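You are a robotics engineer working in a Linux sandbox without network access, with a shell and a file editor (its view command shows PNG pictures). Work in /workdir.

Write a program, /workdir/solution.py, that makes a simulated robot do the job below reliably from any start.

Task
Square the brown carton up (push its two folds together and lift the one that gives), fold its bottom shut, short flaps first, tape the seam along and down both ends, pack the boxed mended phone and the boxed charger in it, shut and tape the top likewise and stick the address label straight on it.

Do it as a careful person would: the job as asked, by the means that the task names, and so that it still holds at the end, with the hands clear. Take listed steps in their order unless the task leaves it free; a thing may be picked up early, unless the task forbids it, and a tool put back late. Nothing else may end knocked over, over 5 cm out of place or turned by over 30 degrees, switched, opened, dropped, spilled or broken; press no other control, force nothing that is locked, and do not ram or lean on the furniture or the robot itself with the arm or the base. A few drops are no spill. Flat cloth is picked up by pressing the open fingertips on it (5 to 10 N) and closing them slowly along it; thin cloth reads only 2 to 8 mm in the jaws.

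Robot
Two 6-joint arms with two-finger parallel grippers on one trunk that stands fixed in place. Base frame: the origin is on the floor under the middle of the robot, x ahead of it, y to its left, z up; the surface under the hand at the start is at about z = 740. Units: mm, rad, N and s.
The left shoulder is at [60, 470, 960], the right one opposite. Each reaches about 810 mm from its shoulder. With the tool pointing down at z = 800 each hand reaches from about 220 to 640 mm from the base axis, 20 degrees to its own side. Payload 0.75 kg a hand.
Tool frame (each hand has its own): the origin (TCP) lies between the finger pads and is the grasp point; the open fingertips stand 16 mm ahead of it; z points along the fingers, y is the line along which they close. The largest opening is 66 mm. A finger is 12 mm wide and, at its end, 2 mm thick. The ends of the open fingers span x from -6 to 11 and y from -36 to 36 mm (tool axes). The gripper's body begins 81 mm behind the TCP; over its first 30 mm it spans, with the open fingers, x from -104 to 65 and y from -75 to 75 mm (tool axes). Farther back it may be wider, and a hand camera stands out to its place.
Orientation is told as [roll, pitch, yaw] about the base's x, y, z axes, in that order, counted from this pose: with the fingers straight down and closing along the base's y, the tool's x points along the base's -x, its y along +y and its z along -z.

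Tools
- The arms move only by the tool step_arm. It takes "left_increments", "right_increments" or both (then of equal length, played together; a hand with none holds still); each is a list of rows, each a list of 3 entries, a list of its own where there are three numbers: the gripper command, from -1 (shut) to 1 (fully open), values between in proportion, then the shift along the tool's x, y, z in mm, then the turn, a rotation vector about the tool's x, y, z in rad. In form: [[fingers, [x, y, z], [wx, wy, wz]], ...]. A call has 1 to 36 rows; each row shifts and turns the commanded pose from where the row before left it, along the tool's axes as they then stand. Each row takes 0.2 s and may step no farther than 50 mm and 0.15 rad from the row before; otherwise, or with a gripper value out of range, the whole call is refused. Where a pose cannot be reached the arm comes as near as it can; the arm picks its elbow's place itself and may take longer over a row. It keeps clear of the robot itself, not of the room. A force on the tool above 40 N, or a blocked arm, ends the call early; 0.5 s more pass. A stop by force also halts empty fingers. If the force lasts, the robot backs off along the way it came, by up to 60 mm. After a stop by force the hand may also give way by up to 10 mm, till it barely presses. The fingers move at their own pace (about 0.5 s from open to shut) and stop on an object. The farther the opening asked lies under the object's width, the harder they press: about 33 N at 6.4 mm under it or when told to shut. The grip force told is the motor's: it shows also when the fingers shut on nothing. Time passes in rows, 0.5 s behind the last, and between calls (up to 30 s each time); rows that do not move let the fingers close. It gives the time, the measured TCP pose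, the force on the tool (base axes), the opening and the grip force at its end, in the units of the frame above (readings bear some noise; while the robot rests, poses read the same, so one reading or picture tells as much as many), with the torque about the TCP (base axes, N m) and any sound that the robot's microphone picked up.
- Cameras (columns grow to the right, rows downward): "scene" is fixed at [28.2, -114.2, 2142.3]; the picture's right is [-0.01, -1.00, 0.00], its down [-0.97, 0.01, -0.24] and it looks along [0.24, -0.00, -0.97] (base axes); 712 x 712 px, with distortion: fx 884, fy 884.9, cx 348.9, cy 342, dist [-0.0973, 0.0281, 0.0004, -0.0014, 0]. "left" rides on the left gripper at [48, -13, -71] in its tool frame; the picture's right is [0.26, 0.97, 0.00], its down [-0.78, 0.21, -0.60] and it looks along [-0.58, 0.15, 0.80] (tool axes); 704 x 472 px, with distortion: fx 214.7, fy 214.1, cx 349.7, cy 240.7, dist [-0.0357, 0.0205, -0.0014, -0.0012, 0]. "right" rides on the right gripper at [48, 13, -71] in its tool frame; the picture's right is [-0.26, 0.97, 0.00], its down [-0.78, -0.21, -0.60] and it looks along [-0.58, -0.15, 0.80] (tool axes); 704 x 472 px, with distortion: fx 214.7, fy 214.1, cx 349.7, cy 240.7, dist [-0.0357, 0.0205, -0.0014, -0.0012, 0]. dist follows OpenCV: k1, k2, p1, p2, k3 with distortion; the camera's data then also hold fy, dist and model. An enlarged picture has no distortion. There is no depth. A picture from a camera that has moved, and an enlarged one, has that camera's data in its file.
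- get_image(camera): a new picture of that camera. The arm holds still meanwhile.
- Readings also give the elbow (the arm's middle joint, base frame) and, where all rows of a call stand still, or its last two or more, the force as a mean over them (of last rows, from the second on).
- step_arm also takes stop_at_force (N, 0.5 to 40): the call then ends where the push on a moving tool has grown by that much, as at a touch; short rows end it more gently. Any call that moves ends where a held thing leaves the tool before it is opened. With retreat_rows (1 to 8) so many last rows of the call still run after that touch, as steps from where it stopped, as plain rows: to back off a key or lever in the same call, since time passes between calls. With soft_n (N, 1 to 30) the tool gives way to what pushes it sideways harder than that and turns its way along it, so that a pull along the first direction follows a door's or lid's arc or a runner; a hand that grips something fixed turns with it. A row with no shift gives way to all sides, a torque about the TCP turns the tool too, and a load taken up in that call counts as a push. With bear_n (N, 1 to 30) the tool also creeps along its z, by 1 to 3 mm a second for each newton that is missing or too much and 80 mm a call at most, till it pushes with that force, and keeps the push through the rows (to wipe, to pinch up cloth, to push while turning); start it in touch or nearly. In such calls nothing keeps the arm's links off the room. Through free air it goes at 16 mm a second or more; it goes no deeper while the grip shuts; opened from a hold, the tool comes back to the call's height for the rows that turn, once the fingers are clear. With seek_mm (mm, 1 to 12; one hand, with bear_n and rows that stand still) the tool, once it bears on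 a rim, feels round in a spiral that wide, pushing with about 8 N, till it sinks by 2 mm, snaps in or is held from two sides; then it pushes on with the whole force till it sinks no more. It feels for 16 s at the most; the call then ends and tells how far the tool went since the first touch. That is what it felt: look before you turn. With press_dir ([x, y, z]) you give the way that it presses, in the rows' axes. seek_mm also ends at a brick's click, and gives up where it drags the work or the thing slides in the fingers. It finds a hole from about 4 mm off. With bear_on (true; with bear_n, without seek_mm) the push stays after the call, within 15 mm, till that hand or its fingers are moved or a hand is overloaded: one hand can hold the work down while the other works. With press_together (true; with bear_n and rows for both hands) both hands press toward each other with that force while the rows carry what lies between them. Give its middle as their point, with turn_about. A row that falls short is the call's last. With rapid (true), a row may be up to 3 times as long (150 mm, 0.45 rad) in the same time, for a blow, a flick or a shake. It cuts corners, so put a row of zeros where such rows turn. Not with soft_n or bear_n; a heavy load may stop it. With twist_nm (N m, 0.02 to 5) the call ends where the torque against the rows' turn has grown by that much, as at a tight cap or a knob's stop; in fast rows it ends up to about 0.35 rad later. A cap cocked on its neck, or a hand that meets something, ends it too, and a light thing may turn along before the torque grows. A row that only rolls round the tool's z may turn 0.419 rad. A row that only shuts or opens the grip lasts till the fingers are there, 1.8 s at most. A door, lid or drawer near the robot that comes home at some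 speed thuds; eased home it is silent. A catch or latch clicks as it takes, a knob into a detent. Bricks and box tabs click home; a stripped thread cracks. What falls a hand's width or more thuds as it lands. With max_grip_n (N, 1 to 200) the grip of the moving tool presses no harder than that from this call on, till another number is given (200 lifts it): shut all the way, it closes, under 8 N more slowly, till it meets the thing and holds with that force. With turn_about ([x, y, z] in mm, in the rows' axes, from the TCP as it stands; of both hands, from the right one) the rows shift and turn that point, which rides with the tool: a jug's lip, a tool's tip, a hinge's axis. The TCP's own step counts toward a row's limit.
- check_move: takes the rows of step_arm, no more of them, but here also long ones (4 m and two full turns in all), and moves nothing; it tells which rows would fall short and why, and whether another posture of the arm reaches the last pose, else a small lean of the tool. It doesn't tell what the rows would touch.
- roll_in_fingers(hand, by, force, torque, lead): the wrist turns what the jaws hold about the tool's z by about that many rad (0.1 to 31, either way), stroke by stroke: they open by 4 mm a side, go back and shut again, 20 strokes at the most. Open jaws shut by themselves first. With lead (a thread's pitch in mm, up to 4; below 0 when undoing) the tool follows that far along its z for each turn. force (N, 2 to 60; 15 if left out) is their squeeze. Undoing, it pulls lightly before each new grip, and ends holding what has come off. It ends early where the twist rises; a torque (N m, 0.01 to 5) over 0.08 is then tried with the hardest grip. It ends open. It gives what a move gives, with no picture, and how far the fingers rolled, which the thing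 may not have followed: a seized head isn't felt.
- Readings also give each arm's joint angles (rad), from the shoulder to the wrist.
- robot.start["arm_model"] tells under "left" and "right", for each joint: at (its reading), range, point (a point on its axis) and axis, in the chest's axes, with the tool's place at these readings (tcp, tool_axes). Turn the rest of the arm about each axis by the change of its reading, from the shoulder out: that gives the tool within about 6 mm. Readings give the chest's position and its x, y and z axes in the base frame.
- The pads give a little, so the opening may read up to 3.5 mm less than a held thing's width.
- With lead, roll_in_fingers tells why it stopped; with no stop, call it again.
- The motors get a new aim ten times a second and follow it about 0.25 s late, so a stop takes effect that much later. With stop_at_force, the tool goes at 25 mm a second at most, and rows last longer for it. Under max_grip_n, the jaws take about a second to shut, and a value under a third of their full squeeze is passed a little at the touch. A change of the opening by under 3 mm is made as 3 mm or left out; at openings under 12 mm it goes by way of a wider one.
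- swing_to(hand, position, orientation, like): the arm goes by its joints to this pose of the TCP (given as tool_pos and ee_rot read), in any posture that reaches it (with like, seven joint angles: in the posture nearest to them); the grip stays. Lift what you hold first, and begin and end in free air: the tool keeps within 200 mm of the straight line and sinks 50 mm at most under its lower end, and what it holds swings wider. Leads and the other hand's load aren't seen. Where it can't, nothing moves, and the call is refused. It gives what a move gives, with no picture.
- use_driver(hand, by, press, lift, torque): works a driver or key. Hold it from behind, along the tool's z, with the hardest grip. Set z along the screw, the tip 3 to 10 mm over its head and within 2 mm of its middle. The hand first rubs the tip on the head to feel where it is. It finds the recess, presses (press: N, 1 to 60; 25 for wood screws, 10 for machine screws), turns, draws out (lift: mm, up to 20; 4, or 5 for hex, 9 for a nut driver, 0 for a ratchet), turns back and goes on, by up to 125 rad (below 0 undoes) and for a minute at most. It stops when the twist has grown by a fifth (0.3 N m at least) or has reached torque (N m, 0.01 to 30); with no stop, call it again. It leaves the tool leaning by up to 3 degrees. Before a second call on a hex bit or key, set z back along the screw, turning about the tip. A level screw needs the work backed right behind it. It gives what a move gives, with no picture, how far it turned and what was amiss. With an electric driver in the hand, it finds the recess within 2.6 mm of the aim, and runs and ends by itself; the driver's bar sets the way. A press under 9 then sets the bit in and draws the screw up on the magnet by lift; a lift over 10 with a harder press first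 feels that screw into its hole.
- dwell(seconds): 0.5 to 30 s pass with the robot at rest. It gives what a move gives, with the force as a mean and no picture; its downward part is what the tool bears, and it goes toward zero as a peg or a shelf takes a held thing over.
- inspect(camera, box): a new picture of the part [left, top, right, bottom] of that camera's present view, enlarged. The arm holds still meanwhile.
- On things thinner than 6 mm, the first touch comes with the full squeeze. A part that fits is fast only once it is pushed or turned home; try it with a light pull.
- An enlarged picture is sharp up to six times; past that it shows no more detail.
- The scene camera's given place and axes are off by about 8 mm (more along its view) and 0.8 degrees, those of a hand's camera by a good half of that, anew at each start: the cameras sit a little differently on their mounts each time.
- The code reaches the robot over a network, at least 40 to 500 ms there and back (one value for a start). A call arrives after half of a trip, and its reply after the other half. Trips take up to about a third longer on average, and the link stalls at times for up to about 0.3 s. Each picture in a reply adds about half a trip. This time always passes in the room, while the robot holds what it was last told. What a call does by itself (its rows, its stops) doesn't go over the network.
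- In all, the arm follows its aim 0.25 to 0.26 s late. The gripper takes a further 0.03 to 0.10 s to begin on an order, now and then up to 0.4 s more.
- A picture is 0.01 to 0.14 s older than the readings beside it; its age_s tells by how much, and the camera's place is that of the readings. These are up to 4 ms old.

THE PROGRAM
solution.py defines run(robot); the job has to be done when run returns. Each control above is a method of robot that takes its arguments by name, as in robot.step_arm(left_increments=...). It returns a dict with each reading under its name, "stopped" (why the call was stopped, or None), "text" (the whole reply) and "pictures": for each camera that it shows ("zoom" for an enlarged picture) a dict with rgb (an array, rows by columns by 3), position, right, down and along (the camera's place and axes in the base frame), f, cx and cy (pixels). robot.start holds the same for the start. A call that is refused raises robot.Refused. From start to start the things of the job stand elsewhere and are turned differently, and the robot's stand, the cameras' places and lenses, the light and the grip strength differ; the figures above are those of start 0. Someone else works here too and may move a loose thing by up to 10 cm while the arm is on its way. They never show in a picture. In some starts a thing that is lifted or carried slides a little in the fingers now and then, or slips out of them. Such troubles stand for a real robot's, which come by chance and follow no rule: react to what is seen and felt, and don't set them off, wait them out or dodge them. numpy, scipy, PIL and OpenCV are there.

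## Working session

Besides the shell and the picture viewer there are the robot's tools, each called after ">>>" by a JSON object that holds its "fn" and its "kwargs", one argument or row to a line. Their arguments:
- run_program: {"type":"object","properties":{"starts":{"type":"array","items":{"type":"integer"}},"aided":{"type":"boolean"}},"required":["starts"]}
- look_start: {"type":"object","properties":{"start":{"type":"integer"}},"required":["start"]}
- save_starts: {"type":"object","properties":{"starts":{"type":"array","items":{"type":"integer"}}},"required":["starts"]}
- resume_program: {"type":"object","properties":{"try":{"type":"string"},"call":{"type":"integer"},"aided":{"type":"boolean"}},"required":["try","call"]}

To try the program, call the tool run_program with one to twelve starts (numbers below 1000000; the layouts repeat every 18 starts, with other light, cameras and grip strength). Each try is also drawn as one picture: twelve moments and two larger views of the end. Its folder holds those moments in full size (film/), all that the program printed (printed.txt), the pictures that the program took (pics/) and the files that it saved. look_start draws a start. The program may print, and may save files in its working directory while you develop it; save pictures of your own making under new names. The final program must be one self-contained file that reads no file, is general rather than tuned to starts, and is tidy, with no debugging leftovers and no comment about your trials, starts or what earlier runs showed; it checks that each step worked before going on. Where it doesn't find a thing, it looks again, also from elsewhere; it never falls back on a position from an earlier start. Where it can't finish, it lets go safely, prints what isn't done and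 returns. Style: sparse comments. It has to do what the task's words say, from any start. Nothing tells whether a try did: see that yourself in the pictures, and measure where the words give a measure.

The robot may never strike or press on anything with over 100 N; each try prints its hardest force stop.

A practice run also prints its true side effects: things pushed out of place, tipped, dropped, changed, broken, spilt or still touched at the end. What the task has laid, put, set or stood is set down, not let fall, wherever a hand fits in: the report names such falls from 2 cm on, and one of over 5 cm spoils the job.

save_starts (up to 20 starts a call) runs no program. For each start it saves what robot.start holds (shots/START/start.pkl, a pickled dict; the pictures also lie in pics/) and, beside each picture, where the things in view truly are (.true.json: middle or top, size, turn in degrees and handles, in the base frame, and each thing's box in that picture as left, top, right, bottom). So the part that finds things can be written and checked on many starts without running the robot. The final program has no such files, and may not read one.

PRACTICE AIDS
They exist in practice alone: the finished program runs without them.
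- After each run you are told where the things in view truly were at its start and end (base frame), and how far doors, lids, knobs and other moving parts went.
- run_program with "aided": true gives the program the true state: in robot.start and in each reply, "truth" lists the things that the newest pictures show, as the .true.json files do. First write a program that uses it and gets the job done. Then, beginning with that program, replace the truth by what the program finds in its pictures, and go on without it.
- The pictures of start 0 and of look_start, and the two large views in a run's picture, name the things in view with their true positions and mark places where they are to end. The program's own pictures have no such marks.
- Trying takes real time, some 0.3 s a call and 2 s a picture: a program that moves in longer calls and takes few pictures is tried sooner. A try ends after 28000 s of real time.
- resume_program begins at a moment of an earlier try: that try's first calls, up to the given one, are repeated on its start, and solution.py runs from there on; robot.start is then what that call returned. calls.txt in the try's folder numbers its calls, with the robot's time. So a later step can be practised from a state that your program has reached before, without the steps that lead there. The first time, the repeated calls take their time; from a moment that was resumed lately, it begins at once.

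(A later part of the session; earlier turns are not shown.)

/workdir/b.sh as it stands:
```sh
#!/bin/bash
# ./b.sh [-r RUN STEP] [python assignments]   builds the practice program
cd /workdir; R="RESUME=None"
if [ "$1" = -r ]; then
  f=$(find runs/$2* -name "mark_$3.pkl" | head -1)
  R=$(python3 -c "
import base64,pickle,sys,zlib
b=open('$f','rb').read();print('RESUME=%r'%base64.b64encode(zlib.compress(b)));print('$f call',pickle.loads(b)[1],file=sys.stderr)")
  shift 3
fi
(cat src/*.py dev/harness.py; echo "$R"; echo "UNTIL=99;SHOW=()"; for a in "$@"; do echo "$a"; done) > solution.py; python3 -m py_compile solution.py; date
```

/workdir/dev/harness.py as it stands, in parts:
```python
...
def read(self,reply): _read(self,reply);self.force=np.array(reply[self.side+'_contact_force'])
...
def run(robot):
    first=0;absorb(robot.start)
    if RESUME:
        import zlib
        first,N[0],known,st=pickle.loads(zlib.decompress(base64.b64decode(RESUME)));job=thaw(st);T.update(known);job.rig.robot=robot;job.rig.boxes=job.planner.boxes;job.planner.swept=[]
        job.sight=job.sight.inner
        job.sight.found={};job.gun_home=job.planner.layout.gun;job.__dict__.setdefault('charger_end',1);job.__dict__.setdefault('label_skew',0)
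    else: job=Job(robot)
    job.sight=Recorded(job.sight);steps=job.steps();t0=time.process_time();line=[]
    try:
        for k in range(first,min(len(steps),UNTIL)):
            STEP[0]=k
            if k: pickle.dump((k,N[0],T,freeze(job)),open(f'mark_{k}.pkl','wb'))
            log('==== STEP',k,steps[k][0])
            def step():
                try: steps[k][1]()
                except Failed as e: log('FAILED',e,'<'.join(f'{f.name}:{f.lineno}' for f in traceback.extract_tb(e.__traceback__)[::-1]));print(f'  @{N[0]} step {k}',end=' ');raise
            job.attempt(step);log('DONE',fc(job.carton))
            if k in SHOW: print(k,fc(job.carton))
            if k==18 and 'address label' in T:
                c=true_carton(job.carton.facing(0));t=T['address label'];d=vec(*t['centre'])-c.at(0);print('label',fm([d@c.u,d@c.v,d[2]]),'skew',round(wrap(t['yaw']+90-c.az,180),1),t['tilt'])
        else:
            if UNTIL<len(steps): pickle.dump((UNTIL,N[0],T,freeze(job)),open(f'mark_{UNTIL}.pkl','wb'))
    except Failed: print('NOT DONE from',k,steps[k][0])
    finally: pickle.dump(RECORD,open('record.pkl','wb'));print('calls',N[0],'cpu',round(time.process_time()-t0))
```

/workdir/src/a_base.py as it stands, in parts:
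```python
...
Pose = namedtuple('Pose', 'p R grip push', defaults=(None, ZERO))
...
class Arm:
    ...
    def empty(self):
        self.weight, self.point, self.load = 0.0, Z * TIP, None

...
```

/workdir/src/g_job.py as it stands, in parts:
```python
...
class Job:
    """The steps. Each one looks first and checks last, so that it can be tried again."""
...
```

View /workdir/pics/m.png

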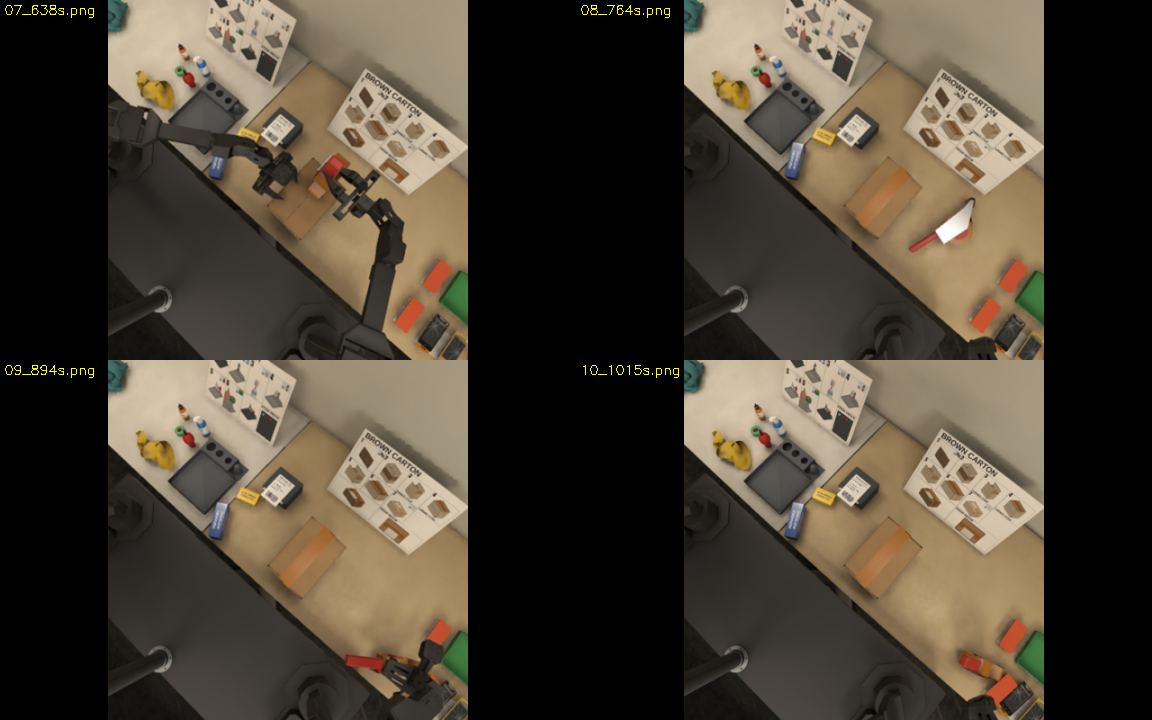

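```bash
cd /workdir && cp solution.py final_105.py && ./b.sh 'UNTIL=10' && grep -n "def \|^class \|^[A-Z_]* = " src/c_things.py src/d_plan.py | cut -c1-170
```

```text
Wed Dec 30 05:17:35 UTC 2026
src/c_things.py:7:RIM_UPRIGHT = TABLE + 2 * HALF_HIGH + 1.5
src/c_things.py:8:RIM_ON_FLAPS = TABLE + 2 * HALF_HIGH + FLAP
src/c_things.py:9:FLOOR = TABLE + 8
src/c_things.py:10:ITEMS = {'charger': vec(85, 50, 30), 'phone': vec(140, 45, 50)}
src/c_things.py:15:PLATE = np.c_[[(301, -28), (294, -38), (250, -28), (116, -16), (116, 39), (221, 39), (301, -28)], [-28] * 7]
src/c_things.py:18:GUN_RESTS = [(np.eye(3), 29, ROLL), (turn(Y, -4) @ turn(X, 180), 29, X * 65),
src/c_things.py:22:SQUARE_HOLD = Frame(-DOWN @ GRASP, DOWN)
src/c_things.py:25:class Placed:
src/c_things.py:29:    def u(self):
src/c_things.py:33:    def v(self):
src/c_things.py:36:    def at(self, along, aside=0, up=0):
src/c_things.py:39:    def towards(self, goal, t):
src/c_things.py:43:    def off(self, other):
src/c_things.py:47:class Lying(Placed, namedtuple('Lying', 'x y az angle')):
src/c_things.py:51:    def facing(self, _):
src/c_things.py:54:    def fold(self, angle):
src/c_things.py:58:    def hull(self):
src/c_things.py:64:class Standing(Placed, namedtuple('Standing', 'x y az level shorts longs skew', defaults=((0, 0), (0, 0), 0))):
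src/c_things.py:67:    def facing(self, az):
src/c_things.py:72:    def hull(self):
src/c_things.py:78:def on_edge(gun):
src/c_things.py:82:def gun_boxes(gun):
src/c_things.py:87:def gun_balls(held=SQUARE_HOLD):
src/c_things.py:94:def box_balls(held, half):
src/c_things.py:99:def feeder_boxes(label):
src/c_things.py:104:def outline(box, spacing=30):
src/c_things.py:116:def held_pose(origin, axes, held, grip=None, push=ZERO):
src/c_things.py:122:def drag_poses(flat, grasp, height=0, force=0):
src/c_things.py:129:def fold_poses(flat, angle, squeeze, left_lean, right_lean, mount):
src/c_things.py:139:RAISING = [(7, 28, 28, 12), (14, 28, 28, 14), (22, 24, 28, 16), (30, 20, 28, 16), (40, 14, 28, 16),
src/c_things.py:143:def top_pose(flat, angle, press, tilt=-20, grip=-0.6):
src/c_things.py:150:def clamp_poses(middle, axis, half, gap, back, closing, tilt):
src/c_things.py:157:def carrying(pose, keys, hover, leave):
src/c_things.py:165:def carried(start, goal, t, height):
src/c_things.py:170:def standing_way(tube, goal):
src/c_things.py:172:    def pose(angle, height, t, gap):
src/c_things.py:182:def flipping_way(carton, goal):
src/c_things.py:184:    def pose(angle, height, t, gap):
src/c_things.py:193:def shifting_way(carton, goal):
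src/c_things.py:195:    def pose(_, height, t, gap):
src/c_things.py:202:def short_poses(carton, angle, radius=40, off=0):
src/c_things.py:209:def long_poses(carton, angle, radius=46, off=0):
src/c_things.py:215:def splay_poses(carton, aside, up, tilt):
src/c_things.py:220:SPLAYING = [(60, 120, 25), (44, 90, 25), (44, 52, 25), (62, 52, 22), (89, 53, 12), (107, 45, 8), (118, 35, 8),
src/c_things.py:224:def swivel_pose(carton, goal, flap, mount, t, height=0, grip=-1.0, along=0):
src/c_things.py:234:def item_grasp(item, way_round, tilt):
src/c_things.py:241:def item_pose(centre, axes, held):
src/c_things.py:246:def hold_pose(carton, height=0, force=0, aside=False):
src/c_things.py:254:ROLLING = [(0, 0, 0), (0, 6, 0), (15, 14, 0), (30, 20, -4), (45, 24, -8), (55, 26, -12), (62, 28, -16),
src/c_things.py:256:LIFTING = ROLLING + [(80, 50, -25, -70, 60, 100), (90, 75, -25, -110, 130, 170)]
src/c_things.py:257:LOWERING = [(80, 32, -22, -40, 40, 70)] + ROLLING[::-1]
src/c_things.py:260:def lift_way(gun, keys=LIFTING, held=SQUARE_HOLD):
src/c_things.py:271:def dangle_pose(gun, along, mount, tilt=0, pitch=0, shift=ZERO):
src/c_things.py:278:def homing_way(gun, home, mount, tilt, detour):
src/c_things.py:293:def tipping_way(gun, side, tilt, mount):
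src/c_things.py:300:def nudging_way(side, point, shift, tilt, mount):
src/c_things.py:308:def roller_pose(carton, held, along, up, tilt, wring=0, push=ZERO, yaw=0):
src/c_things.py:316:TAPING = [(138, -25, 0), (138, -52, 0), (124, -52, 0, -20), (124, 24, 0),
src/c_things.py:322:def label_pose(centre, long_axis, skew, depth, height, pitch, grip=None):
src/c_things.py:329:def dab_pose(carton, along, aside, height, force=0):
src/d_plan.py:8:ALL_GRASPS = [(way_round, tilt) for tilt in (12, 25, 38) for way_round in (0, 180)]
src/d_plan.py:9:PLAIN_GRASPS = ALL_GRASPS[:2]
src/d_plan.py:10:PREFERRED = Spots(flat=Lying(365, -120, -90, FLAT_ANGLE),
src/d_plan.py:19:def shortfall(value, wanted, unit_):
src/d_plan.py:23:class Planner:
src/d_plan.py:26:    def __init__(self, rig, layout):
src/d_plan.py:31:    def way(self, side, way, load=None, skip=(), more=(), room=20):
src/d_plan.py:40:    def ways(self, pairs):
src/d_plan.py:43:    def bodies(self, hulls):
src/d_plan.py:48:    def rests(self, carton, overhang):
src/d_plan.py:52:    def choose(self, options, cost, liking=0.3):
src/d_plan.py:59:    def drag_grasp(self, flat, goal):
src/d_plan.py:63:    def fold_mount(self, flat):
src/d_plan.py:67:    def swivel_mount(self, side, carton, goal, flap):
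src/d_plan.py:71:    def label_skew(self, carton):
src/d_plan.py:79:    def squaring(self, flat):
src/d_plan.py:84:    def standing(self, flat, stood):
src/d_plan.py:88:    def shorts(self, carton):
src/d_plan.py:91:    def swivel(self, side, carton, goal, flap):
src/d_plan.py:96:    def sealing(self, carton):
src/d_plan.py:103:    def flipping(self, taped, flipped):
src/d_plan.py:108:    def packing(self, carton):
src/d_plan.py:114:    def labelling(self, carton):
src/d_plan.py:118:    def packed(self, stage):
src/d_plan.py:120:        def cost(*spots):
src/d_plan.py:126:    def stages(self):
src/d_plan.py:134:    def improve(self, spots, steps, span):
src/d_plan.py:137:        def cost(k, spot):
src/d_plan.py:156:    def grasp(self, name, item, more, options=PLAIN_GRASPS):
src/d_plan.py:157:        def cost(option):
src/d_plan.py:164:    def pulling(self, name, item, hull):
src/d_plan.py:168:        def way(shift):
src/d_plan.py:173:        def cost(shift):
src/d_plan.py:180:    def parking(self, name, item, carton):
src/d_plan.py:203:    def gun_way(self, way, hull, load=None):
src/d_plan.py:207:    def gun_room(self, balls, hull):
src/d_plan.py:210:    def liftable(self, gun, hull):
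src/d_plan.py:214:    def homing(self, gun, hull):
src/d_plan.py:215:        def cost(way):
src/d_plan.py:221:    def tipping(self, gun, hull):
src/d_plan.py:223:        def way(side):
src/d_plan.py:227:        def cost(side):
src/d_plan.py:231:    def leading(self, gun, hull):
src/d_plan.py:234:    def dragging(self, gun, hull):
src/d_plan.py:238:        def way(shift):
src/d_plan.py:242:        def cost(shift):
src/d_plan.py:248:    def arrange(self):
```

>>> {"fn": "run_program", "kwargs": {
  "starts": [101],
  "aided": true
}}

```text
start 101: the program ran to its end; ended at 709 s after 344 calls; force stops 0; side effects: none; picture: runs/106_start101/film.png
truly, at the start (base frame, mm): boxed mended phone middle [310.0, 161.0, 765.0], turned -51.0 degrees; brown carton inside top [419.0, -124.0, 818.0], turned -113.0 degrees; boxed charger middle [431.0, 193.0, 755.0], turned 106.0 degrees; address label middle [515.0, 105.0, 815.0], turned -90.0 degrees; brown carton back wall middle [402.0, -279.0, 751.0], turned to 178.0 degrees (shut 90.0, open 0.0); brown carton back bottom flap middle [320.0, -245.0, 751.0], turned to 0.0 degrees (shut 90.0, open 0.0); brown carton back top flap middle [484.0, -314.0, 751.0], turned to 0.0 degrees (shut 90.0, open 0.0); brown carton left wall middle [474.0, -109.0, 748.0], turned to 2.0 degrees (shut 90.0, open 0.0); brown carton front bottom flap middle [378.0, -107.0, 742.0], turned to 0.0 degrees (shut 90.0, open 0.0); brown carton left bottom flap middle [395.0, -76.0, 748.0], turned to 0.0 degrees (shut 90.0, open 0.0); brown carton front top flap middle [542.0, -175.0, 742.0], turned to 0.0 degrees (shut 90.0, open 0.0); label feeder middle [541.0, 105.0, 777.0], turned -90.0 degrees; brown carton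 left top flap middle [552.0, -141.0, 748.0], turned to 0.0 degrees (shut 90.0, open 0.0); grey caddy middle [391.0, 390.0, 764.0], turned -90.0 degrees; red tape gun middle [394.0, -521.0, 769.0], turned 10.0 degrees; leaflet middle [769.0, -235.0, 873.0], turned -90.0 degrees
truly, at the end (base frame, mm): brown carton middle [385.0, -190.0, 792.0], turned -176.0 degrees; boxed mended phone middle [282.0, 209.0, 765.0], turned 30.0 degrees; brown carton inside top [379.0, -113.0, 748.0], turned -176.0 degrees; boxed charger middle [431.0, 193.0, 755.0], turned 106.0 degrees; address label middle [515.0, 105.0, 815.0], turned -90.0 degrees; orange press pad middle [315.0, -704.0, 767.0], turned -90.0 degrees; red dust blower middle [450.0, 555.0, 800.0], turned -90.0 degrees; press pad rest middle [315.0, -704.0, 752.0], turned -90.0 degrees; red tape gun middle [395.0, -518.0, 769.0], turned 11.0 degrees
truly, parts that move: brown carton back wall turns from 90 (shut) to 0 (open) degrees: 178 at the start, 45 to 178 on the way, 92.5 at the end; brown carton back bottom flap turns from 90 (shut) to 0 (open) degrees: 0 at the start, 0 to 90.4 on the way, 90.3 at the end; brown carton back top flap turns from 90 (shut) to 0 (open) degrees: 0 at the start, -1.1 to 5.9 on the way, 0.5 at the end; brown carton left wall turns from 90 (shut) to 0 (open) degrees: 2 at the start, 2 to 135 on the way, 87.5 at the end; brown carton front bottom flap turns from 90 (shut) to 0 (open) degrees: 0 at the start, -1.6 to 90.4 on the way, 90.3 at the end; brown carton left bottom flap turns from 90 (shut) to 0 (open) degrees: 0 at the start, 0 to 154.9 on the way, 91.2 at the end; brown carton front top flap turns from 90 (shut) to 0 (open) degrees: 0 at the start, -0.1 to 2.9 on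 the way, 0.5 at the end; brown carton left top flap turns from 90 (shut) to 0 (open) degrees: 0 at the start, 0 to 3.9 on the way, 1.2 at the end
calls 344 cpu 61
```

```bash
cd /workdir && sed -n 1,110p src/c_things.py; sed -n 250,320p src/c_things.py; sed -n 20,58p src/d_plan.py; sed -n 200,275p src/d_plan.py
```

```text
# ------------------------------------------------------------------ things

CARD, FLAP, FLAT_TOP, FLAT_ANGLE = 3.6, 75.5, 12.6, 2
HALF_LONG, HALF_WIDE, HALF_HIGH = 110.0, 75.0, 50.5
RIM_UPRIGHT = TABLE + 2 * HALF_HIGH + 1.5
RIM_ON_FLAPS = TABLE + 2 * HALF_HIGH + FLAP
FLOOR = TABLE + 8
ITEMS = {'charger': vec(85, 50, 30), 'phone': vec(140, 45, 50)}
LABEL, LABEL_HEIGHT, FEEDER_BOXES = vec(115, 76.5), 75.0, ('feeder', 'label')

# The gun's axes: from the handle's end towards the head, towards the roll, and off the side plate.
ROLLER, ROLL, GRASP = vec(295, -33.5, 0), vec(190, 26, 0), vec(112, 0, 0)
PLATE = np.c_[[(301, -28), (294, -38), (250, -28), (116, -16), (116, 39), (221, 39), (301, -28)], [-28] * 7]
GUN_WEIGHT, GUN_BOXES = 4.3, ('gun', 'roll')
# How it can lie (on its plate, overturned, on edge roll down or up), the height of its roll and a red spot on it.
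GUN_RESTS = [(np.eye(3), 29, ROLL), (turn(Y, -4) @ turn(X, 180), 29, X * 65),
             (turn(Y, -20) @ turn(X, -90), 54.5, X * 65), (turn(Y, -7) @ turn(X, 90), 59.5, X * 65)]

Frame = namedtuple('Frame', 'p R')
SQUARE_HOLD = Frame(-DOWN @ GRASP, DOWN)


class Placed:
    """A carton's place on the table: u runs along its long walls, v across them."""

    @property
    def u(self):
        return heading(self.az)

    @property
    def v(self):
        return heading(self.az + 90)

    def at(self, along, aside=0, up=0):
        return vec(self.x, self.y, self.level + up) + self.u * along + self.v * aside

    def towards(self, goal, t):
        x, y, az = (1 - t) * vec(*self[:3]) + t * vec(*goal[:3])
        return self._replace(x=x, y=y, az=az)

    def off(self, other):
        return max(np.hypot(self.x - other.x, self.y - other.y), 2 * abs(wrap(self.az - other.az, 180)))


class Lying(Placed, namedtuple('Lying', 'x y az angle')):
    """On the long wall whose middle is at x, y; the walls' angle is 2 when flat and 90 when square."""
    level = TABLE

    def facing(self, _):
        return self

    def fold(self, angle):
        c, s = cos_sin(angle)
        return self.at(HALF_LONG + 2 * HALF_WIDE * c, 0, 2 * HALF_WIDE * s)

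    def hull(self):
        c, s = np.multiply(cos_sin(self.angle), HALF_WIDE)
        return Box(self.at(c, 0, s + 2), turn(Z, self.az),
                   vec(HALF_LONG + abs(c) + CARD * s / HALF_WIDE, HALF_HIGH + FLAP, s + CARD))


class Standing(Placed, namedtuple('Standing', 'x y az level shorts longs skew', defaults=((0, 0), (0, 0), 0))):
    """On end, with the rim at level; the upper flaps' angles (-u, +u and -v, +v) are 0 upright and 90 shut."""

    def facing(self, az):
        """The same carton, with u taken the way that lies nearer to az."""
        order = 1 if abs(wrap(self.az - az)) <= 90 else -1
        return self._replace(az=az + wrap(self.az - az, 180), shorts=self.shorts[::order], longs=self.longs[::order])

    def hull(self):
        top = self.level + max(CARD, FLAP * cos_sin(min(self.shorts + self.longs, key=abs))[0] + 2)
        splay = max(0, -FLAP * cos_sin(min(self.longs))[1])
        return flat_box(self.x, self.y, self.az, 2 * (HALF_LONG + CARD), 2 * (HALF_WIDE + CARD + splay), top)


def on_edge(gun):
    return abs(gun.R[2, 2]) < 0.5


def gun_boxes(gun):
    return {'gun': Box(gun.p + gun.R @ vec(153.5, -15, 0), gun.R, vec(153.5, 31, 29)),
            'roll': Box(gun.p + gun.R @ ROLL, gun.R, vec(48, 53, 29))}


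def gun_balls(held=SQUARE_HOLD):
    roll = [(*ROLL + heading(a) * 36 + Z * z, 21) for a in range(0, 360, 45) for z in (-13, 13)]
    head = [(s, t, z, 18) for s, t in ((262, -8), (293, -30)) for z in (-14, 14)]
    balls = np.array([(s, 0, 0, 16) for s in (10, 35, 60, 85)] + roll + head, float)
    return np.c_[held.p + balls[:, :3] @ held.R.T, balls[:, 3]]


def box_balls(held, half):
    radius = half[1:].max()
    return np.array([(*held.p + held.R[:, 0] * s, radius * 1.2) for s in np.linspace(-1, 1, 5) * (half[0] - radius / 2)])


def feeder_boxes(label):
    return {'feeder': flat_box(*(label.p + label.R[:, 0] * 26)[:2], azimuth(label.R[:, 0]), 118, 120, label.p[2]),
            'label': Box(label.p - Z * 2, label.R, vec(*LABEL / 2 - 4, 2))}


def outline(box, spacing=30):
    """Points along a box's edges, as balls without a radius."""
    points = []
    for k in range(3):
        t = np.linspace(-1, 1, int(2 * box.half[k] / spacing) + 2)
        points += [np.roll(np.c_[t, np.full((len(t), 2), corner)], k, 1) for corner in product((-1, 1), repeat=2)]
    points = box.centre + np.vstack(points) * box.half @ box.R.T
    return tip(point, hand(lean(d, 45), across(d), Z), 1.0, -(Z + carton.u * 0.15 * aside) * force)


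# The gun's roll, pitch and yaw, and its roller's shift.
ROLLING = [(0, 0, 0), (0, 6, 0), (15, 14, 0), (30, 20, -4), (45, 24, -8), (55, 26, -12), (62, 28, -16),
           (65, 30, -20, -20, 10, 35)]
LIFTING = ROLLING + [(80, 50, -25, -70, 60, 100), (90, 75, -25, -110, 130, 170)]
LOWERING = [(80, 32, -22, -40, 40, 70)] + ROLLING[::-1]


def lift_way(gun, keys=LIFTING, held=SQUARE_HOLD):
    """Rolls the gun on its head, since it would swing in the fingers if it were held flat in the air."""
    way = []
    for roll, pitch, yaw, *shift in keys:
        axes = gun.R @ turn(Z, yaw) @ turn(Y, pitch) @ turn(X, roll)
        low = 29 * abs(axes[2, 2]) + 12 * norm(axes[2, :2])
        roller = vec(*(gun.p + gun.R @ ROLLER)[:2], TABLE + low) + vec(*shift or ZERO)
        way.append(held_pose(roller - axes @ ROLLER, axes, held))
    return way


def dangle_pose(gun, along, mount, tilt=0, pitch=0, shift=ZERO):
    """The fingers from above on the handle, which turns between them as the gun is raised on its head."""
    s, (cos, sin) = unit(gun.R[:, 0] * (1, 1, 0)), cos_sin(pitch)
    return Pose(gun.p + gun.R[:, 0] * along + (s * (1 - cos) + Z * sin) * 262 + shift,
                hand(lean(s, tilt), across(s), s * mount))


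def homing_way(gun, home, mount, tilt, detour):
    """The hand stays upright: it lifts the handle until the gun hangs, turns it, and lays it on its plate at home."""
    out = (dangle_pose(gun, 55, mount).p - SHOULDER['right']) * (1, 1, 0)
    inwards = out * min(0, 460 / norm(out) - 1)
    up = [dangle_pose(gun, 55, mount, tilt * (1 - t), 0, (Z * 300 + inwards * t) * t) for t in np.linspace(0, 1, 4)]
    short = max(0, norm((home.p + home.R[:, 0] * 320 - SHOULDER['right'])[:2]) - 470)
    down = [dangle_pose(home, 37, mount * np.sign(gun.R[2, 2]), tilt, pitch,
                        home.R[:, 0] * (pitch / 4 - short * (pitch > 12)) + Z * rise)
            for pitch, tilt, rise in ((90, 0, 35), (90, 14, 25), (78, 14, 0), (60, 6, 0), (45, 0, 0),
                                      (30, 0, 0), (15, 0, 0), (10, 0, 0), (0, 0, 0))]
    angle = wrap(azimuth(down[0].R[:, 1]) - azimuth(up[-1].R[:, 1]))
    angle -= 360 * detour * np.sign(angle)
    return up + [Pose(up[-1].p * (1 - t) + down[0].p * t, turn(Z, angle * t) @ up[-1].R) for t in np.arange(1, 6) / 6] + down


def tipping_way(gun, side, tilt, mount):
    """The handle of a gun that stands on edge, rolled to that side until the gun will fall."""
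    pose, pivot = dangle_pose(gun, 45, mount, tilt, 0, Z * 10), vec(*(gun.p + side * 27)[:2], TABLE)
    rolls = {angle: turn(np.cross(Z, side), angle) for angle in (0, 13, 26, 38)}
    return [Pose(pivot + R @ (pose.p - pivot) + Z * angle / 4, R @ pose.R) for angle, R in rolls.items()]


def nudging_way(side, point, shift, tilt, mount):
    """A shut fingertip comes down on a point, drags it by shift and leaves upwards."""
    out = heading(azimuth(point - SHOULDER[side]))
    R = hand(lean(out, tilt), out, across(out) * mount)
    return [tip(point + offset, R, -1.0, -Z * force)
            for offset, force in ((Z * 75, 0), (Z * 7, 0), (ZERO, 10), (shift, 10), (shift, 0), (shift + Z * 70, 0))]


def roller_pose(carton, held, along, up, tilt, wring=0, push=ZERO, yaw=0):
    """The roller on the seam's line, with the gun hanging in the seam's plane; the hand is wrung on beyond that."""
    s = lean(carton.u, tilt)
    axes = turn(Z, yaw) @ np.c_[s, np.cross(-carton.v, s), -carton.v]
    pose = held_pose(carton.at(along, 0, up) - axes @ ROLLER, axes, held, -1.0, push)
    return pose._replace(R=turn(axes[:, 2], wring) @ pose.R)


TAPING = [(138, -25, 0), (138, -52, 0), (124, -52, 0, -20), (124, 24, 0),
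          (30, 16, 3), (-50, 16, 16), (-108, 17, 22), (-122, 17, 45),
          (-133, 3, 62), (-134, -16, 63), (-124, -48, 56, 15), (-125, -49, 38, 15),
          (-142, -40, 40), (-150, 40, 55), (-100, 80, 55)]

    return (np.maximum(wanted - value, 0) / unit_) ** 2


class Planner:
    """Chooses where on the table each stage is done, so that the hands reach it and keep off things."""

    def __init__(self, rig, layout):
        self.arm, self.layout = rig.arm, layout
        self.boxes = dict(layout.boxes, platform=PLATFORM, **gun_boxes(layout.gun))
        self.swept, self.room = [], None

    def way(self, side, way, load=None, skip=(), more=(), room=20):
        """The cost of a hand's way: little room in the joints, or little room to things."""
        arm = self.arm[side]
        q = max(arm.along(way), key=lambda q: joint_margin(q).min())
        balls = arm.balls(q, way[0].grip, load).reshape(-1, 4)
        self.swept.append(balls)
        boxes = [box for name, box in self.boxes.items() if name not in skip] + list(more)
        return shortfall(joint_margin(q).min(), 0.25, 0.08) + shortfall(gaps_to(boxes, balls), room, 8).sum()

    def ways(self, pairs):
        return sum(self.way(side, way) for side, way in zip(SIDES, zip(*pairs)))

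    def bodies(self, hulls):
        balls = np.vstack([outline(hull) for hull in hulls])
        self.swept.append(balls)
        return shortfall(gaps_to(self.boxes.values(), balls), 20, 6).sum()

    def rests(self, carton, overhang):
        near = outline(carton.hull(), 999)[:, 0].min()
        return self.bodies([carton.hull()]) + shortfall(near, self.layout.front - overhang, 8)

    def choose(self, options, cost, liking=0.3):
        """The cheapest option, with a liking for the early ones, and its cost."""
        mark = len(self.swept)
        best = options[np.argmin([cost(option) + liking * k for k, option in enumerate(options)])]
        del self.swept[mark:]
        return best, cost(best)

            raise Failed(f'no room to set the {name} aside')
        return best[1]

    def gun_way(self, way, hull, load=None):
        strain = max(self.arm['right'].strain(q).max() for q in self.arm['right'].along(way))
        return self.way('right', way, load, GUN_BOXES, [hull], 10) + shortfall(-strain, -12, 0.3)

    def gun_room(self, balls, hull):
        return shortfall(gaps_to([hull] + [box for name, box in self.boxes.items() if name not in GUN_BOXES], balls), 0, 8).sum()

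    def liftable(self, gun, hull):
        costs = [self.gun_way(lift_way(place), hull, gun_balls()) for place in (gun, self.layout.gun)]
        return gun.R[2, 2] > 0.5 and costs[0] < costs[1] + 3

    def homing(self, gun, hull):
        def cost(way):
            hanging = np.array([(*pose.p - Z * down, radius) for pose in way[3:10] for down, radius in ((150, 75), (240, 40))])
            return self.gun_way(way, hull) + self.gun_room(hanging, hull) / 3
        return self.choose([homing_way(gun, self.layout.gun, mount, tilt, detour)
                            for tilt, detour, mount in product((0, 20, -20), (0, 1), (1, -1))], cost, 0.1)

    def tipping(self, gun, hull):
        """The hand's way that tips the gun off its edge, onto its plate if there is room for that."""
        def way(side):
            return self.choose([tipping_way(gun, side, *k) for k in product((20, 35, 5), (1, -1))],
                               lambda way: self.gun_way(way, hull))

        def cost(side):
            return way(side)[1] + self.gun_room(gun_balls(gun) * (1, 1, 0, 1) + (*Z * (TABLE + 29) + side * 75, 0), hull)
        return way(self.choose([-gun.R[:, 2], gun.R[:, 2]], cost, 1)[0])

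    def leading(self, gun, hull):
        return (self.tipping if on_edge(gun) else self.homing)(gun, hull)

    def dragging(self, gun, hull):
        """A fingertip's way that drags the gun to where its handle can be taken."""
        top = gun.p + gun.R @ ROLL + Z * (54 if on_edge(gun) else 28)

        def way(shift):
            return self.choose([nudging_way('right', top, shift, *k) for k in product((15, 25, 38), (1, -1))],
                               lambda way: self.gun_way(way, hull))

        def cost(shift):
            swept = np.vstack([gun_balls(gun._replace(p=gun.p + shift * t)) for t in (0.33, 0.67, 1)])
            return way(shift)[1] + self.gun_room(swept, hull) + self.leading(gun._replace(p=gun.p + shift), hull)[1]
        return way(self.choose([heading(az) * far for far in (80, 160, 240, 320) for az in range(0, 360, 30)],
                               cost, 0.03)[0])[0]

    def arrange(self):
        """The carton's spots, and the items' places meanwhile."""
        spots = self.improve(self.improve(PREFERRED, (40, 40), 4), (20, 20, 10), 1)
        for stage, *needs in self.stages()[:9]:
            stage(*[spots[n] for n in needs])
        room = np.vstack(self.swept)
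        self.room = room[room[:, 2] - room[:, 3] < TABLE + 80]
        for name in ('phone', 'charger'):
            self.boxes[name] = self.parking(name, self.layout.items[name], spots.pack)
        spots = self.improve(spots, (10, 10, 10), 1)
        return spots, {name: self.boxes.pop(name) for name in ITEMS}
```

```bash
cd /workdir && sed -n 418,560p src/a_base.py; grep -n "def gun" -A48 src/f_sight.py | sed -n 1,150p
```

```text
    def route(self, side, goal, margin):
        """Joint angles to pass on a free way to the goal, if there is one."""
        arm, gaps = self.arm[side], self.clearance(side)
        start = arm.q_aim
        ends = [(q, gaps(q) - 3) for q in (start, goal)]

        def free(a, b):
            stops = [a] + wrist_flip(a, b) + [b]
            q = np.vstack([np.linspace(i, j, int(norm((j - i) * LEVER) / 14) + 2) for i, j in zip(stops, stops[1:])])
            need = np.min([gap + margin / 200 * norm((q - end) * LEVER)[:, None] for end, gap in ends], 0)
            need = np.minimum(need, margin)
            return all((gaps(q[k::4]) >= need[k::4]).all() for k in range(min(4, len(q))))

        def shortened(way):
            k = next(k for k in range(len(way) - 1, 0, -1) if k == 1 or free(way[0], way[k]))
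            return [way[k]] + (shortened(way[k:]) if k < len(way) - 1 else [])

        for rise in (0, 40, 90, 140):
            poses = between(*[Pose(*arm.forward(q)) for q in (start, goal)], 4)
            way = [arm.inverse(moved(pose, Z * rise), start + (goal - start) * t)
                   for pose, t in zip([Pose(*arm.forward(start))] + poses, np.linspace(0, 1, 5))]
            way = [start] + way * (rise > 0) + [goal]
            if (not rise or joint_margin(np.array(way[1:-1])).min() > 0.05) and all(map(free, way, way[1:])):
                return shortened(way)
        random = np.random.default_rng(0)
        trees, found = ([[start]], [[goal]]), []
        for i in range(900):
            k = i % 2
            branch = trees[k][random.integers(len(trees[k]))]
            if random.random() < 0.5:
                p, R = arm.forward(branch[-1])
                p = p + random.normal(0, 50, 3) + Z * random.uniform(0, 130) - R[:, 2] * random.uniform(0, 90)
                q = arm.inverse(Pose(p, R), branch[-1])
            else:
                q = branch[-1] + ((goal, start)[k] - branch[-1]) * random.random() + random.normal(0, 130, 6) / LEVER
            if joint_margin(q) < 0.05 or abs(q[4]) < 0.3 or not free(branch[-1], q):
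                continue
            trees[k].append(branch + [q])
            other = min(trees[1 - k], key=lambda b: norm((b[-1] - q) * LEVER))
            if free(q, other[-1]):
                found.append((branch + [q] + other[::-1])[::1 - 2 * k])
            if len(found) > 2 or found and i > 200:
                break
        return found and shortened(min(found, key=lambda w: norm(np.diff(w, axis=0) * LEVER).sum()))

    def travel(self, side, goal):
        arm = self.arm[side]
        if arm.command is not None and np.abs(goal - arm.q_aim).max() < 1e-3:
            return
        way = self.route(side, goal, 30) or self.route(side, goal, 15) or self.route(side, goal, 4)
        if not way:
            raise Failed(f'no free way for the {side} arm')
        for q in way:
            flip = wrist_flip(arm.q_aim, q)
            if flip:
                self.glide({side: flip[0]})
                self.swing(side, flip[1])
            self.glide({side: q})
        with suppress(Refused):  # brings the robot's own aim back in line with ours
            self.swing(side, goal)

    def enter(self, side, way):
        """Goes to a way's first pose, in a posture from which all of the way is in reach."""
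        arm = self.arm[side]
        q = max(arm.along(way), key=lambda q: min(joint_margin(q).min(), 0.25) - 0.01 * np.abs(q[0] - arm.q_aim).sum())
        q = list(map(arm.reach, way, q))
        if way[0].grip is not None and way[0].grip != arm.aim.grip and arm.load is None:
            self.fingers(side, way[0].grip)
        self.travel(side, q[0])

    def enter_both(self, pairs):
        for side, way in zip(SIDES, zip(*pairs)):
            self.enter(side, way)

    def park(self, *sides):
        for side in sides or SIDES:
            self.travel(side, PARK[side])


def wrist_flip(a, b):
    """Rows cannot take the wrist through its stretched pose: the ends of a swing through it, if the way needs one."""
    if a[4] * b[4] >= 0:
        return []
    q = a + (b - a) * a[4] / (a[4] - b[4])
    return [q + vec(0, 0, 0, 0, 0.25, 0) * np.sign(end[4]) for end in (a, b)]


def between(a, b, count):
    twist = rotvec(a.R.T @ b.R)
    return [Pose(a.p + (b.p - a.p) * t, a.R @ from_rotvec(twist * t), a.grip if b.grip is None else b.grip,
                 a.push + (b.push - a.push) * t) for t in np.arange(1, count + 1) / count]
44:def gun_shape(gun):
45-    plate = polyline(gun.p + PLATE @ gun.R.T)
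46-    if on_edge(gun):
47-        lines = [plate, drum_lines(gun, ROLL, 54.5, 8), drum_lines(gun, ROLLER, 12.5, 3)]
48-    elif gun.R[2, 2] > 0:
49-        lines = [rims(gun, (ROLL, 25, 54.5, 24), (ROLL, 25, 38.4, 18), (ROLL, 25, 36.8, 18),
50-                      (ROLL, 28, 14.5, 8), (ROLLER, 27, 12.5, 7))]
51-    else:
52-        lines = [plate, rims(gun, (ROLL, -25, 54.5, 10, 20, 160), (ROLL, -25, 37, 6, 25, 155))]
53-    return Shape([Box(gun.p + gun.R @ vec(65.7, 0.5, 0), gun.R, vec(64.5, 10.8, 16.5))], np.vstack(lines))
54-
55-
56-def held_gun_shape(gun):
57-    """What the camera of the hand that holds it makes out."""
58-    gun = gun._replace(p=gun.p + gun.R @ SEEN_AHEAD)
59-    return Shape([], np.vstack([rectangle(gun.p + gun.R @ vec(64, 0, 13.4), *(gun.R[:, :2] * (64, 11)).T),
60-                                rims(gun, (ROLL, 24, 54.7, 12, 175, 365), (ROLL, 24, 37.8, 10, 175, 365),
61-                                     (ROLL, 28.6, 14.4, 5, 175, 365), (ROLLER, 25.6, 12.3, 4, -100, 100))]))
62-
63-
64-def rectangle(centre, along, aside):
65-    return polyline(centre + vec((1, 1), (1, -1), (-1, -1), (-1, 1), (1, 1)) @ [along, aside])
66-
67-
68-def label_lines(label):
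69-    return rectangle(label.p, *(label.R[:, :2] * LABEL / 2).T)
70-
71-
72-def hanging_label_shape(arm, skew, along, aside, twist, droop, roll):
73-    up = arm.R[:, 1] * np.sign(arm.R[2, 1])
74-    d = turn(up, twist - skew) @ arm.R[:, 2]
75-    side = turn(d, roll) @ np.cross(up, d)
76-    spine = [arm.p + arm.R[:, 2] * TIP + d * (along - 15) + side * aside]
77-    for bend in (0, 0.45, 0.75, 0.92, 1):
78-        spine.append(spine[-1] + turn(side, droop * bend) @ d * LABEL[0] / 5)
79-    left, right = (spine + side * LABEL[1] * k for k in (0.5, -0.5))
80-    return Shape([], polyline(np.vstack([left, right[::-1], left[:1]])))
81-
82-
83-def feeder_shape(label):
84-    return Shape([], np.vstack([label_lines(label),
85-                                rectangle(label.p + label.R @ vec(30, 0, -2), *(label.R[:, :2] * (54.5, 59.3)).T)[[0, 1, 3]]]))
86-
87-
88-def leaflet_shape(leaflet):
89-    return Shape([], rectangle(leaflet.p + leaflet.R[:, 2] * 152.5, leaflet.R[:, 1] * 211, leaflet.R[:, 2] * 152.5))
90-
91-
92-# x holds a thing's x, y and azimuth and what else gives its shape; make turns these into the thing.
--
116:def gun_model(guess, Q, height, spot):
117-    level = TABLE + height + Q[2] @ (spot - ROLL)
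118-
119-    def make(x, y, az):
120-        return Frame(vec(x, y, level) - turn(Z, az) @ Q @ spot, turn(Z, az) @ Q)
121-    return Model('gun', make, gun_shape, placing(guess.p + guess.R @ spot, guess.R), (5, 5, 2), level + 20)
122-
123-
124-def label_model(place, height, shape):
125-    return Model('label', lambda x, y, az: Frame(vec(x, y, height), turn(Z, az)), shape, place, (5, 5, 2), height)
126-
127-
128-def feeder_model(place):
129-    return label_model(place, TABLE + LABEL_HEIGHT, feeder_shape)
130-
131-
132-def leaflet_model(place):
133-    def make(x, y, az):
134-        return Frame(vec(x, y, TABLE), turn(Z, az) @ turn(Y, 29))
135-    return Model('leaflet', make, leaflet_shape, place, (6, 6, 2), TABLE + 60)
136-
137-
138-def placing(p, R):
139-    return (*p[:2], azimuth(R[:, 0]))
140-
141-
142-def fitted(model, picture, x=None, **options):
143-    return refine(picture, lambda *x: model.shape(model.make(*x)), model.x if x is None else x, model.spread, **options)
144-
145-
146-# A thing's tones less the table's, weighted like this, come to about FULL_COLOUR unless it glares.
147-COLOURS = {'phone': vec(0, -1.5, -1.5), 'charger': vec(0, -3, 3), 'gun': vec(0, 2, -2)}
148-OWN_BOXES = {'gun': GUN_BOXES, 'label': FEEDER_BOXES}
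149-SURE, LIKELY, FULL_COLOUR = 0.55, 0.36, 2.0
150-CORE = np.array(list(product(np.linspace(-0.9, 0.9, 12), (-0.6, 0, 0.6), (-0.6, 0, 0.6))))
151-SEEN_AHEAD = vec(5.5, 0, 0)
152-
153-
154-class Sight:
155-    """Finds things in pictures, and sees how the work has come out."""
156-
157-    def __init__(self, rig):
158-        self.rig, self.eyes = rig, Eyes(rig)
159-        self.table, self.found, self.doubted = {}, {}, {}
160-        self.last = self.near = None
161-
162-    def edges(self, view, *names):
163-        """A view's edges, with the arms and all but the named things in the way."""
164-        skip = [box for name in names for box in OWN_BOXES.get(name, [name])]
--
296:    def gun(self, guess, rests=GUN_RESTS):
297-        return self.find([gun_model(guess, *rest) for rest in rests], (500, 500), np.arange(0, 360, 3))
298-
299-    def label(self, guess):
300-        return self.find([feeder_model(placing(*guess))], (200, 300), np.arange(-50, 51, 5))
301-
302-    def confirm(self, name, *sides):
303-        """Fails if the thing is no longer seen where it was found, unless that doubt has just proved idle."""
304-        model, score = self.found[name]
305-        if norm(self.doubted.pop(name, np.inf) - model.x[:2]) < 5:
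306-            return
307-        for camera in ('scene',) + sides:
308-            fit = fitted(model, self.close_up(model, model.x) if camera == 'scene' else self.glance(camera, name))
309-            if fit.score > 0.55 * score and norm(fit.x[:2] - model.x[:2]) < 7:
310-                return
311-        self.doubted[name] = model.x[:2]
312-        raise Failed(f'the {name} may have been moved')
313-
314-    def in_hand(self, side, held, shape, spread):
315-        """A held thing's frame in the tool's axes, as that hand's camera sees it."""
316-        arm, view = self.rig.arm[side], self.eyes.picture(side)
317-        coarse, fine = Edges(view.reduced(4)), Edges(view.reduced(2))
318-
319-        def make(*x):
320-            R = from_rotvec(np.radians(x[3:]))
321-            return Frame(R @ held.p + x[:3], R @ held.R)
322-
323-        def seen(*x):
324-            p, R = make(*x)
325-            return shape(Frame(arm.p + arm.R @ p, arm.R @ R))
326-
327-        best = Fit(np.zeros(6), 0)
328-        for dx, dz, pitch in product((0, -12, 12), (0, 12), (0, -10, 10)):
329-            start = vec(dx, 0, dz, 0, pitch, 0)
330-            x = refine(coarse, seen, start, spread, rounds=((10, 1.5), (5, 0.8)), length=10).x
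331-            fit = refine(fine, seen, x, spread, rounds=((6, 1.2), (4, 0.8)), length=7, guess=start)
332-            fit = fit._replace(weight=fit.weight - norm(fit.x / spread))
333-            best = fit if fit.weight > best.weight + 2 else best
334-        return make(*best.x * (vec(*spread) > 2))
335-
336-    def held_item(self, held, half):
337-        return self.in_hand('left', held, lambda item: Shape([Box(*item, half - 0.5)]), (6, 2, 6, 4, 5, 2))
338-
339-    def held_gun(self, held):
340-        return self.in_hand('right', held, held_gun_shape, (6, 2, 6, 1, 4, 5))
341-
342-    def held_label(self, skew):
343-        """How far the label has slid along and aside in the left fingers, and has turned there."""
344-        arm = self.rig.arm['left']
```

```bash
cd /workdir && python3 - <<'E'
s=open('dev/harness.py').read()
if 'SYNC' not in s:
    s=s.replace("    else: job=Job(robot)\n","""        if globals().get('SYNC'):
            N[0]=SYNC;job.rig.read(robot.start)
            for arm in job.rig.arm.values(): arm.empty();arm.command,arm.aim,arm.q_aim=None,Pose(arm.p,arm.R,min(1.0,arm.gap/33-1)),arm.q
            job.held_gun=None
    else: job=Job(robot)
""")
    open('dev/harness.py','w').write(s)
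E
./b.sh -r 106 8 'UNTIL=9' 'SYNC=357' 'TRIES=2'
```

```text
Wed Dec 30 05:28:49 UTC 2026runs/106_start101/mark_8.pkl call 322
```

>>> {"fn": "resume_program", "kwargs": {
  "try": "105_start101",
  "call": 357,
  "aided": true
}}

```text
start 101: the program ran to its end; ended at 899 s after 67 calls; force stops 2, the hardest at 56 N; side effects: gp pad rest0 was pushed out of place; picture: runs/107_start101/film.png
truly, at the start (base frame, mm): boxed mended phone middle [310.0, 161.0, 765.0], turned -51.0 degrees; brown carton inside top [419.0, -124.0, 818.0], turned -113.0 degrees; boxed charger middle [431.0, 193.0, 755.0], turned 106.0 degrees; address label middle [515.0, 105.0, 815.0], turned -90.0 degrees; brown carton back wall middle [402.0, -279.0, 751.0], turned to 178.0 degrees (shut 90.0, open 0.0); brown carton back bottom flap middle [320.0, -245.0, 751.0], turned to 0.0 degrees (shut 90.0, open 0.0); brown carton back top flap middle [484.0, -314.0, 751.0], turned to 0.0 degrees (shut 90.0, open 0.0); brown carton left wall middle [474.0, -109.0, 748.0], turned to 2.0 degrees (shut 90.0, open 0.0); brown carton front bottom flap middle [378.0, -107.0, 742.0], turned to 0.0 degrees (shut 90.0, open 0.0); brown carton left bottom flap middle [395.0, -76.0, 748.0], turned to 0.0 degrees (shut 90.0, open 0.0); brown carton front top flap middle [542.0, -175.0, 742.0], turned to 0.0 degrees (shut 90.0, open 0.0); label feeder middle [541.0, 105.0, 777.0], turned -90.0 degrees; brown carton left top flap middle [552.0, -141.0, 748.0], turned to 0.0 degrees (shut 90.0, open 0.0); grey caddy middle [391.0, 390.0, 764.0], turned -90.0 degrees; red tape gun middle [394.0, -521.0, 769.0], turned 10.0 degrees; leaflet middle [769.0, -235.0, 873.0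], turned -90.0 degrees
truly, at the end (base frame, mm): brown carton middle [373.0, -228.0, 866.0], turned -1.0 degrees; boxed mended phone middle [279.0, 208.0, 765.0], turned 30.0 degrees; brown carton inside top [374.0, -151.0, 911.0], turned -1.0 degrees; boxed charger middle [431.0, 193.0, 755.0], turned 106.0 degrees; address label middle [515.0, 105.0, 815.0], turned -90.0 degrees; red tape gun middle [267.0, -540.0, 789.0], turned -67.0 degrees; red dust blower middle [450.0, 555.0, 800.0], turned -90.0 degrees; orange press pad middle [309.0, -772.0, 767.0], turned -101.0 degrees; press pad rest middle [307.0, -769.0, 752.0], turned -100.0 degrees
truly, parts that move: brown carton back wall turns from 90 (shut) to 0 (open) degrees: 178 at the start, 45.2 to 178 on the way, 92.5 at the end; brown carton back bottom flap turns from 90 (shut) to 0 (open) degrees: 0 at the start, 0 to 90.4 on the way, 90.4 at the end; brown carton back top flap turns from 90 (shut) to 0 (open) degrees: 0 at the start, -0.4 to 5.4 on the way, 1.5 at the end; brown carton left wall turns from 90 (shut) to 0 (open) degrees: 2 at the start, 2 to 134.8 on the way, 87.5 at the end; brown carton front bottom flap turns from 90 (shut) to 0 (open) degrees: 0 at the start, -1.7 to 90.4 on the way, 90.3 at the end; brown carton left bottom flap turns from 90 (shut) to 0 (open) degrees: 0 at the start, 0 to 155 on the way, 94.1 at the end; brown carton front top flap turns from 90 (shut) to 0 (open) degrees: 0 at the start, 0 to 2.7 on the way, 0.6 at the end; brown carton left top flap turns from 90 (shut) to 0 (open) degrees: 0 at the start, 0 to 3 on the way, 1.2 at the end
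  @392 step 8 Trying again: stopped in row 12 (right hand): the force on the tool passed its limit at 46 N (the readings are from after the stop); the commanded pose is now the measured one
  @419 step 8 Giving up: stopped in row 6 (right hand): the force on the tool passed its limit at 56 N (the readings are from after the stop); the commanded pose is now the measured one
NOT DONE from 8 put the tape gun back
calls 424 cpu 45
```

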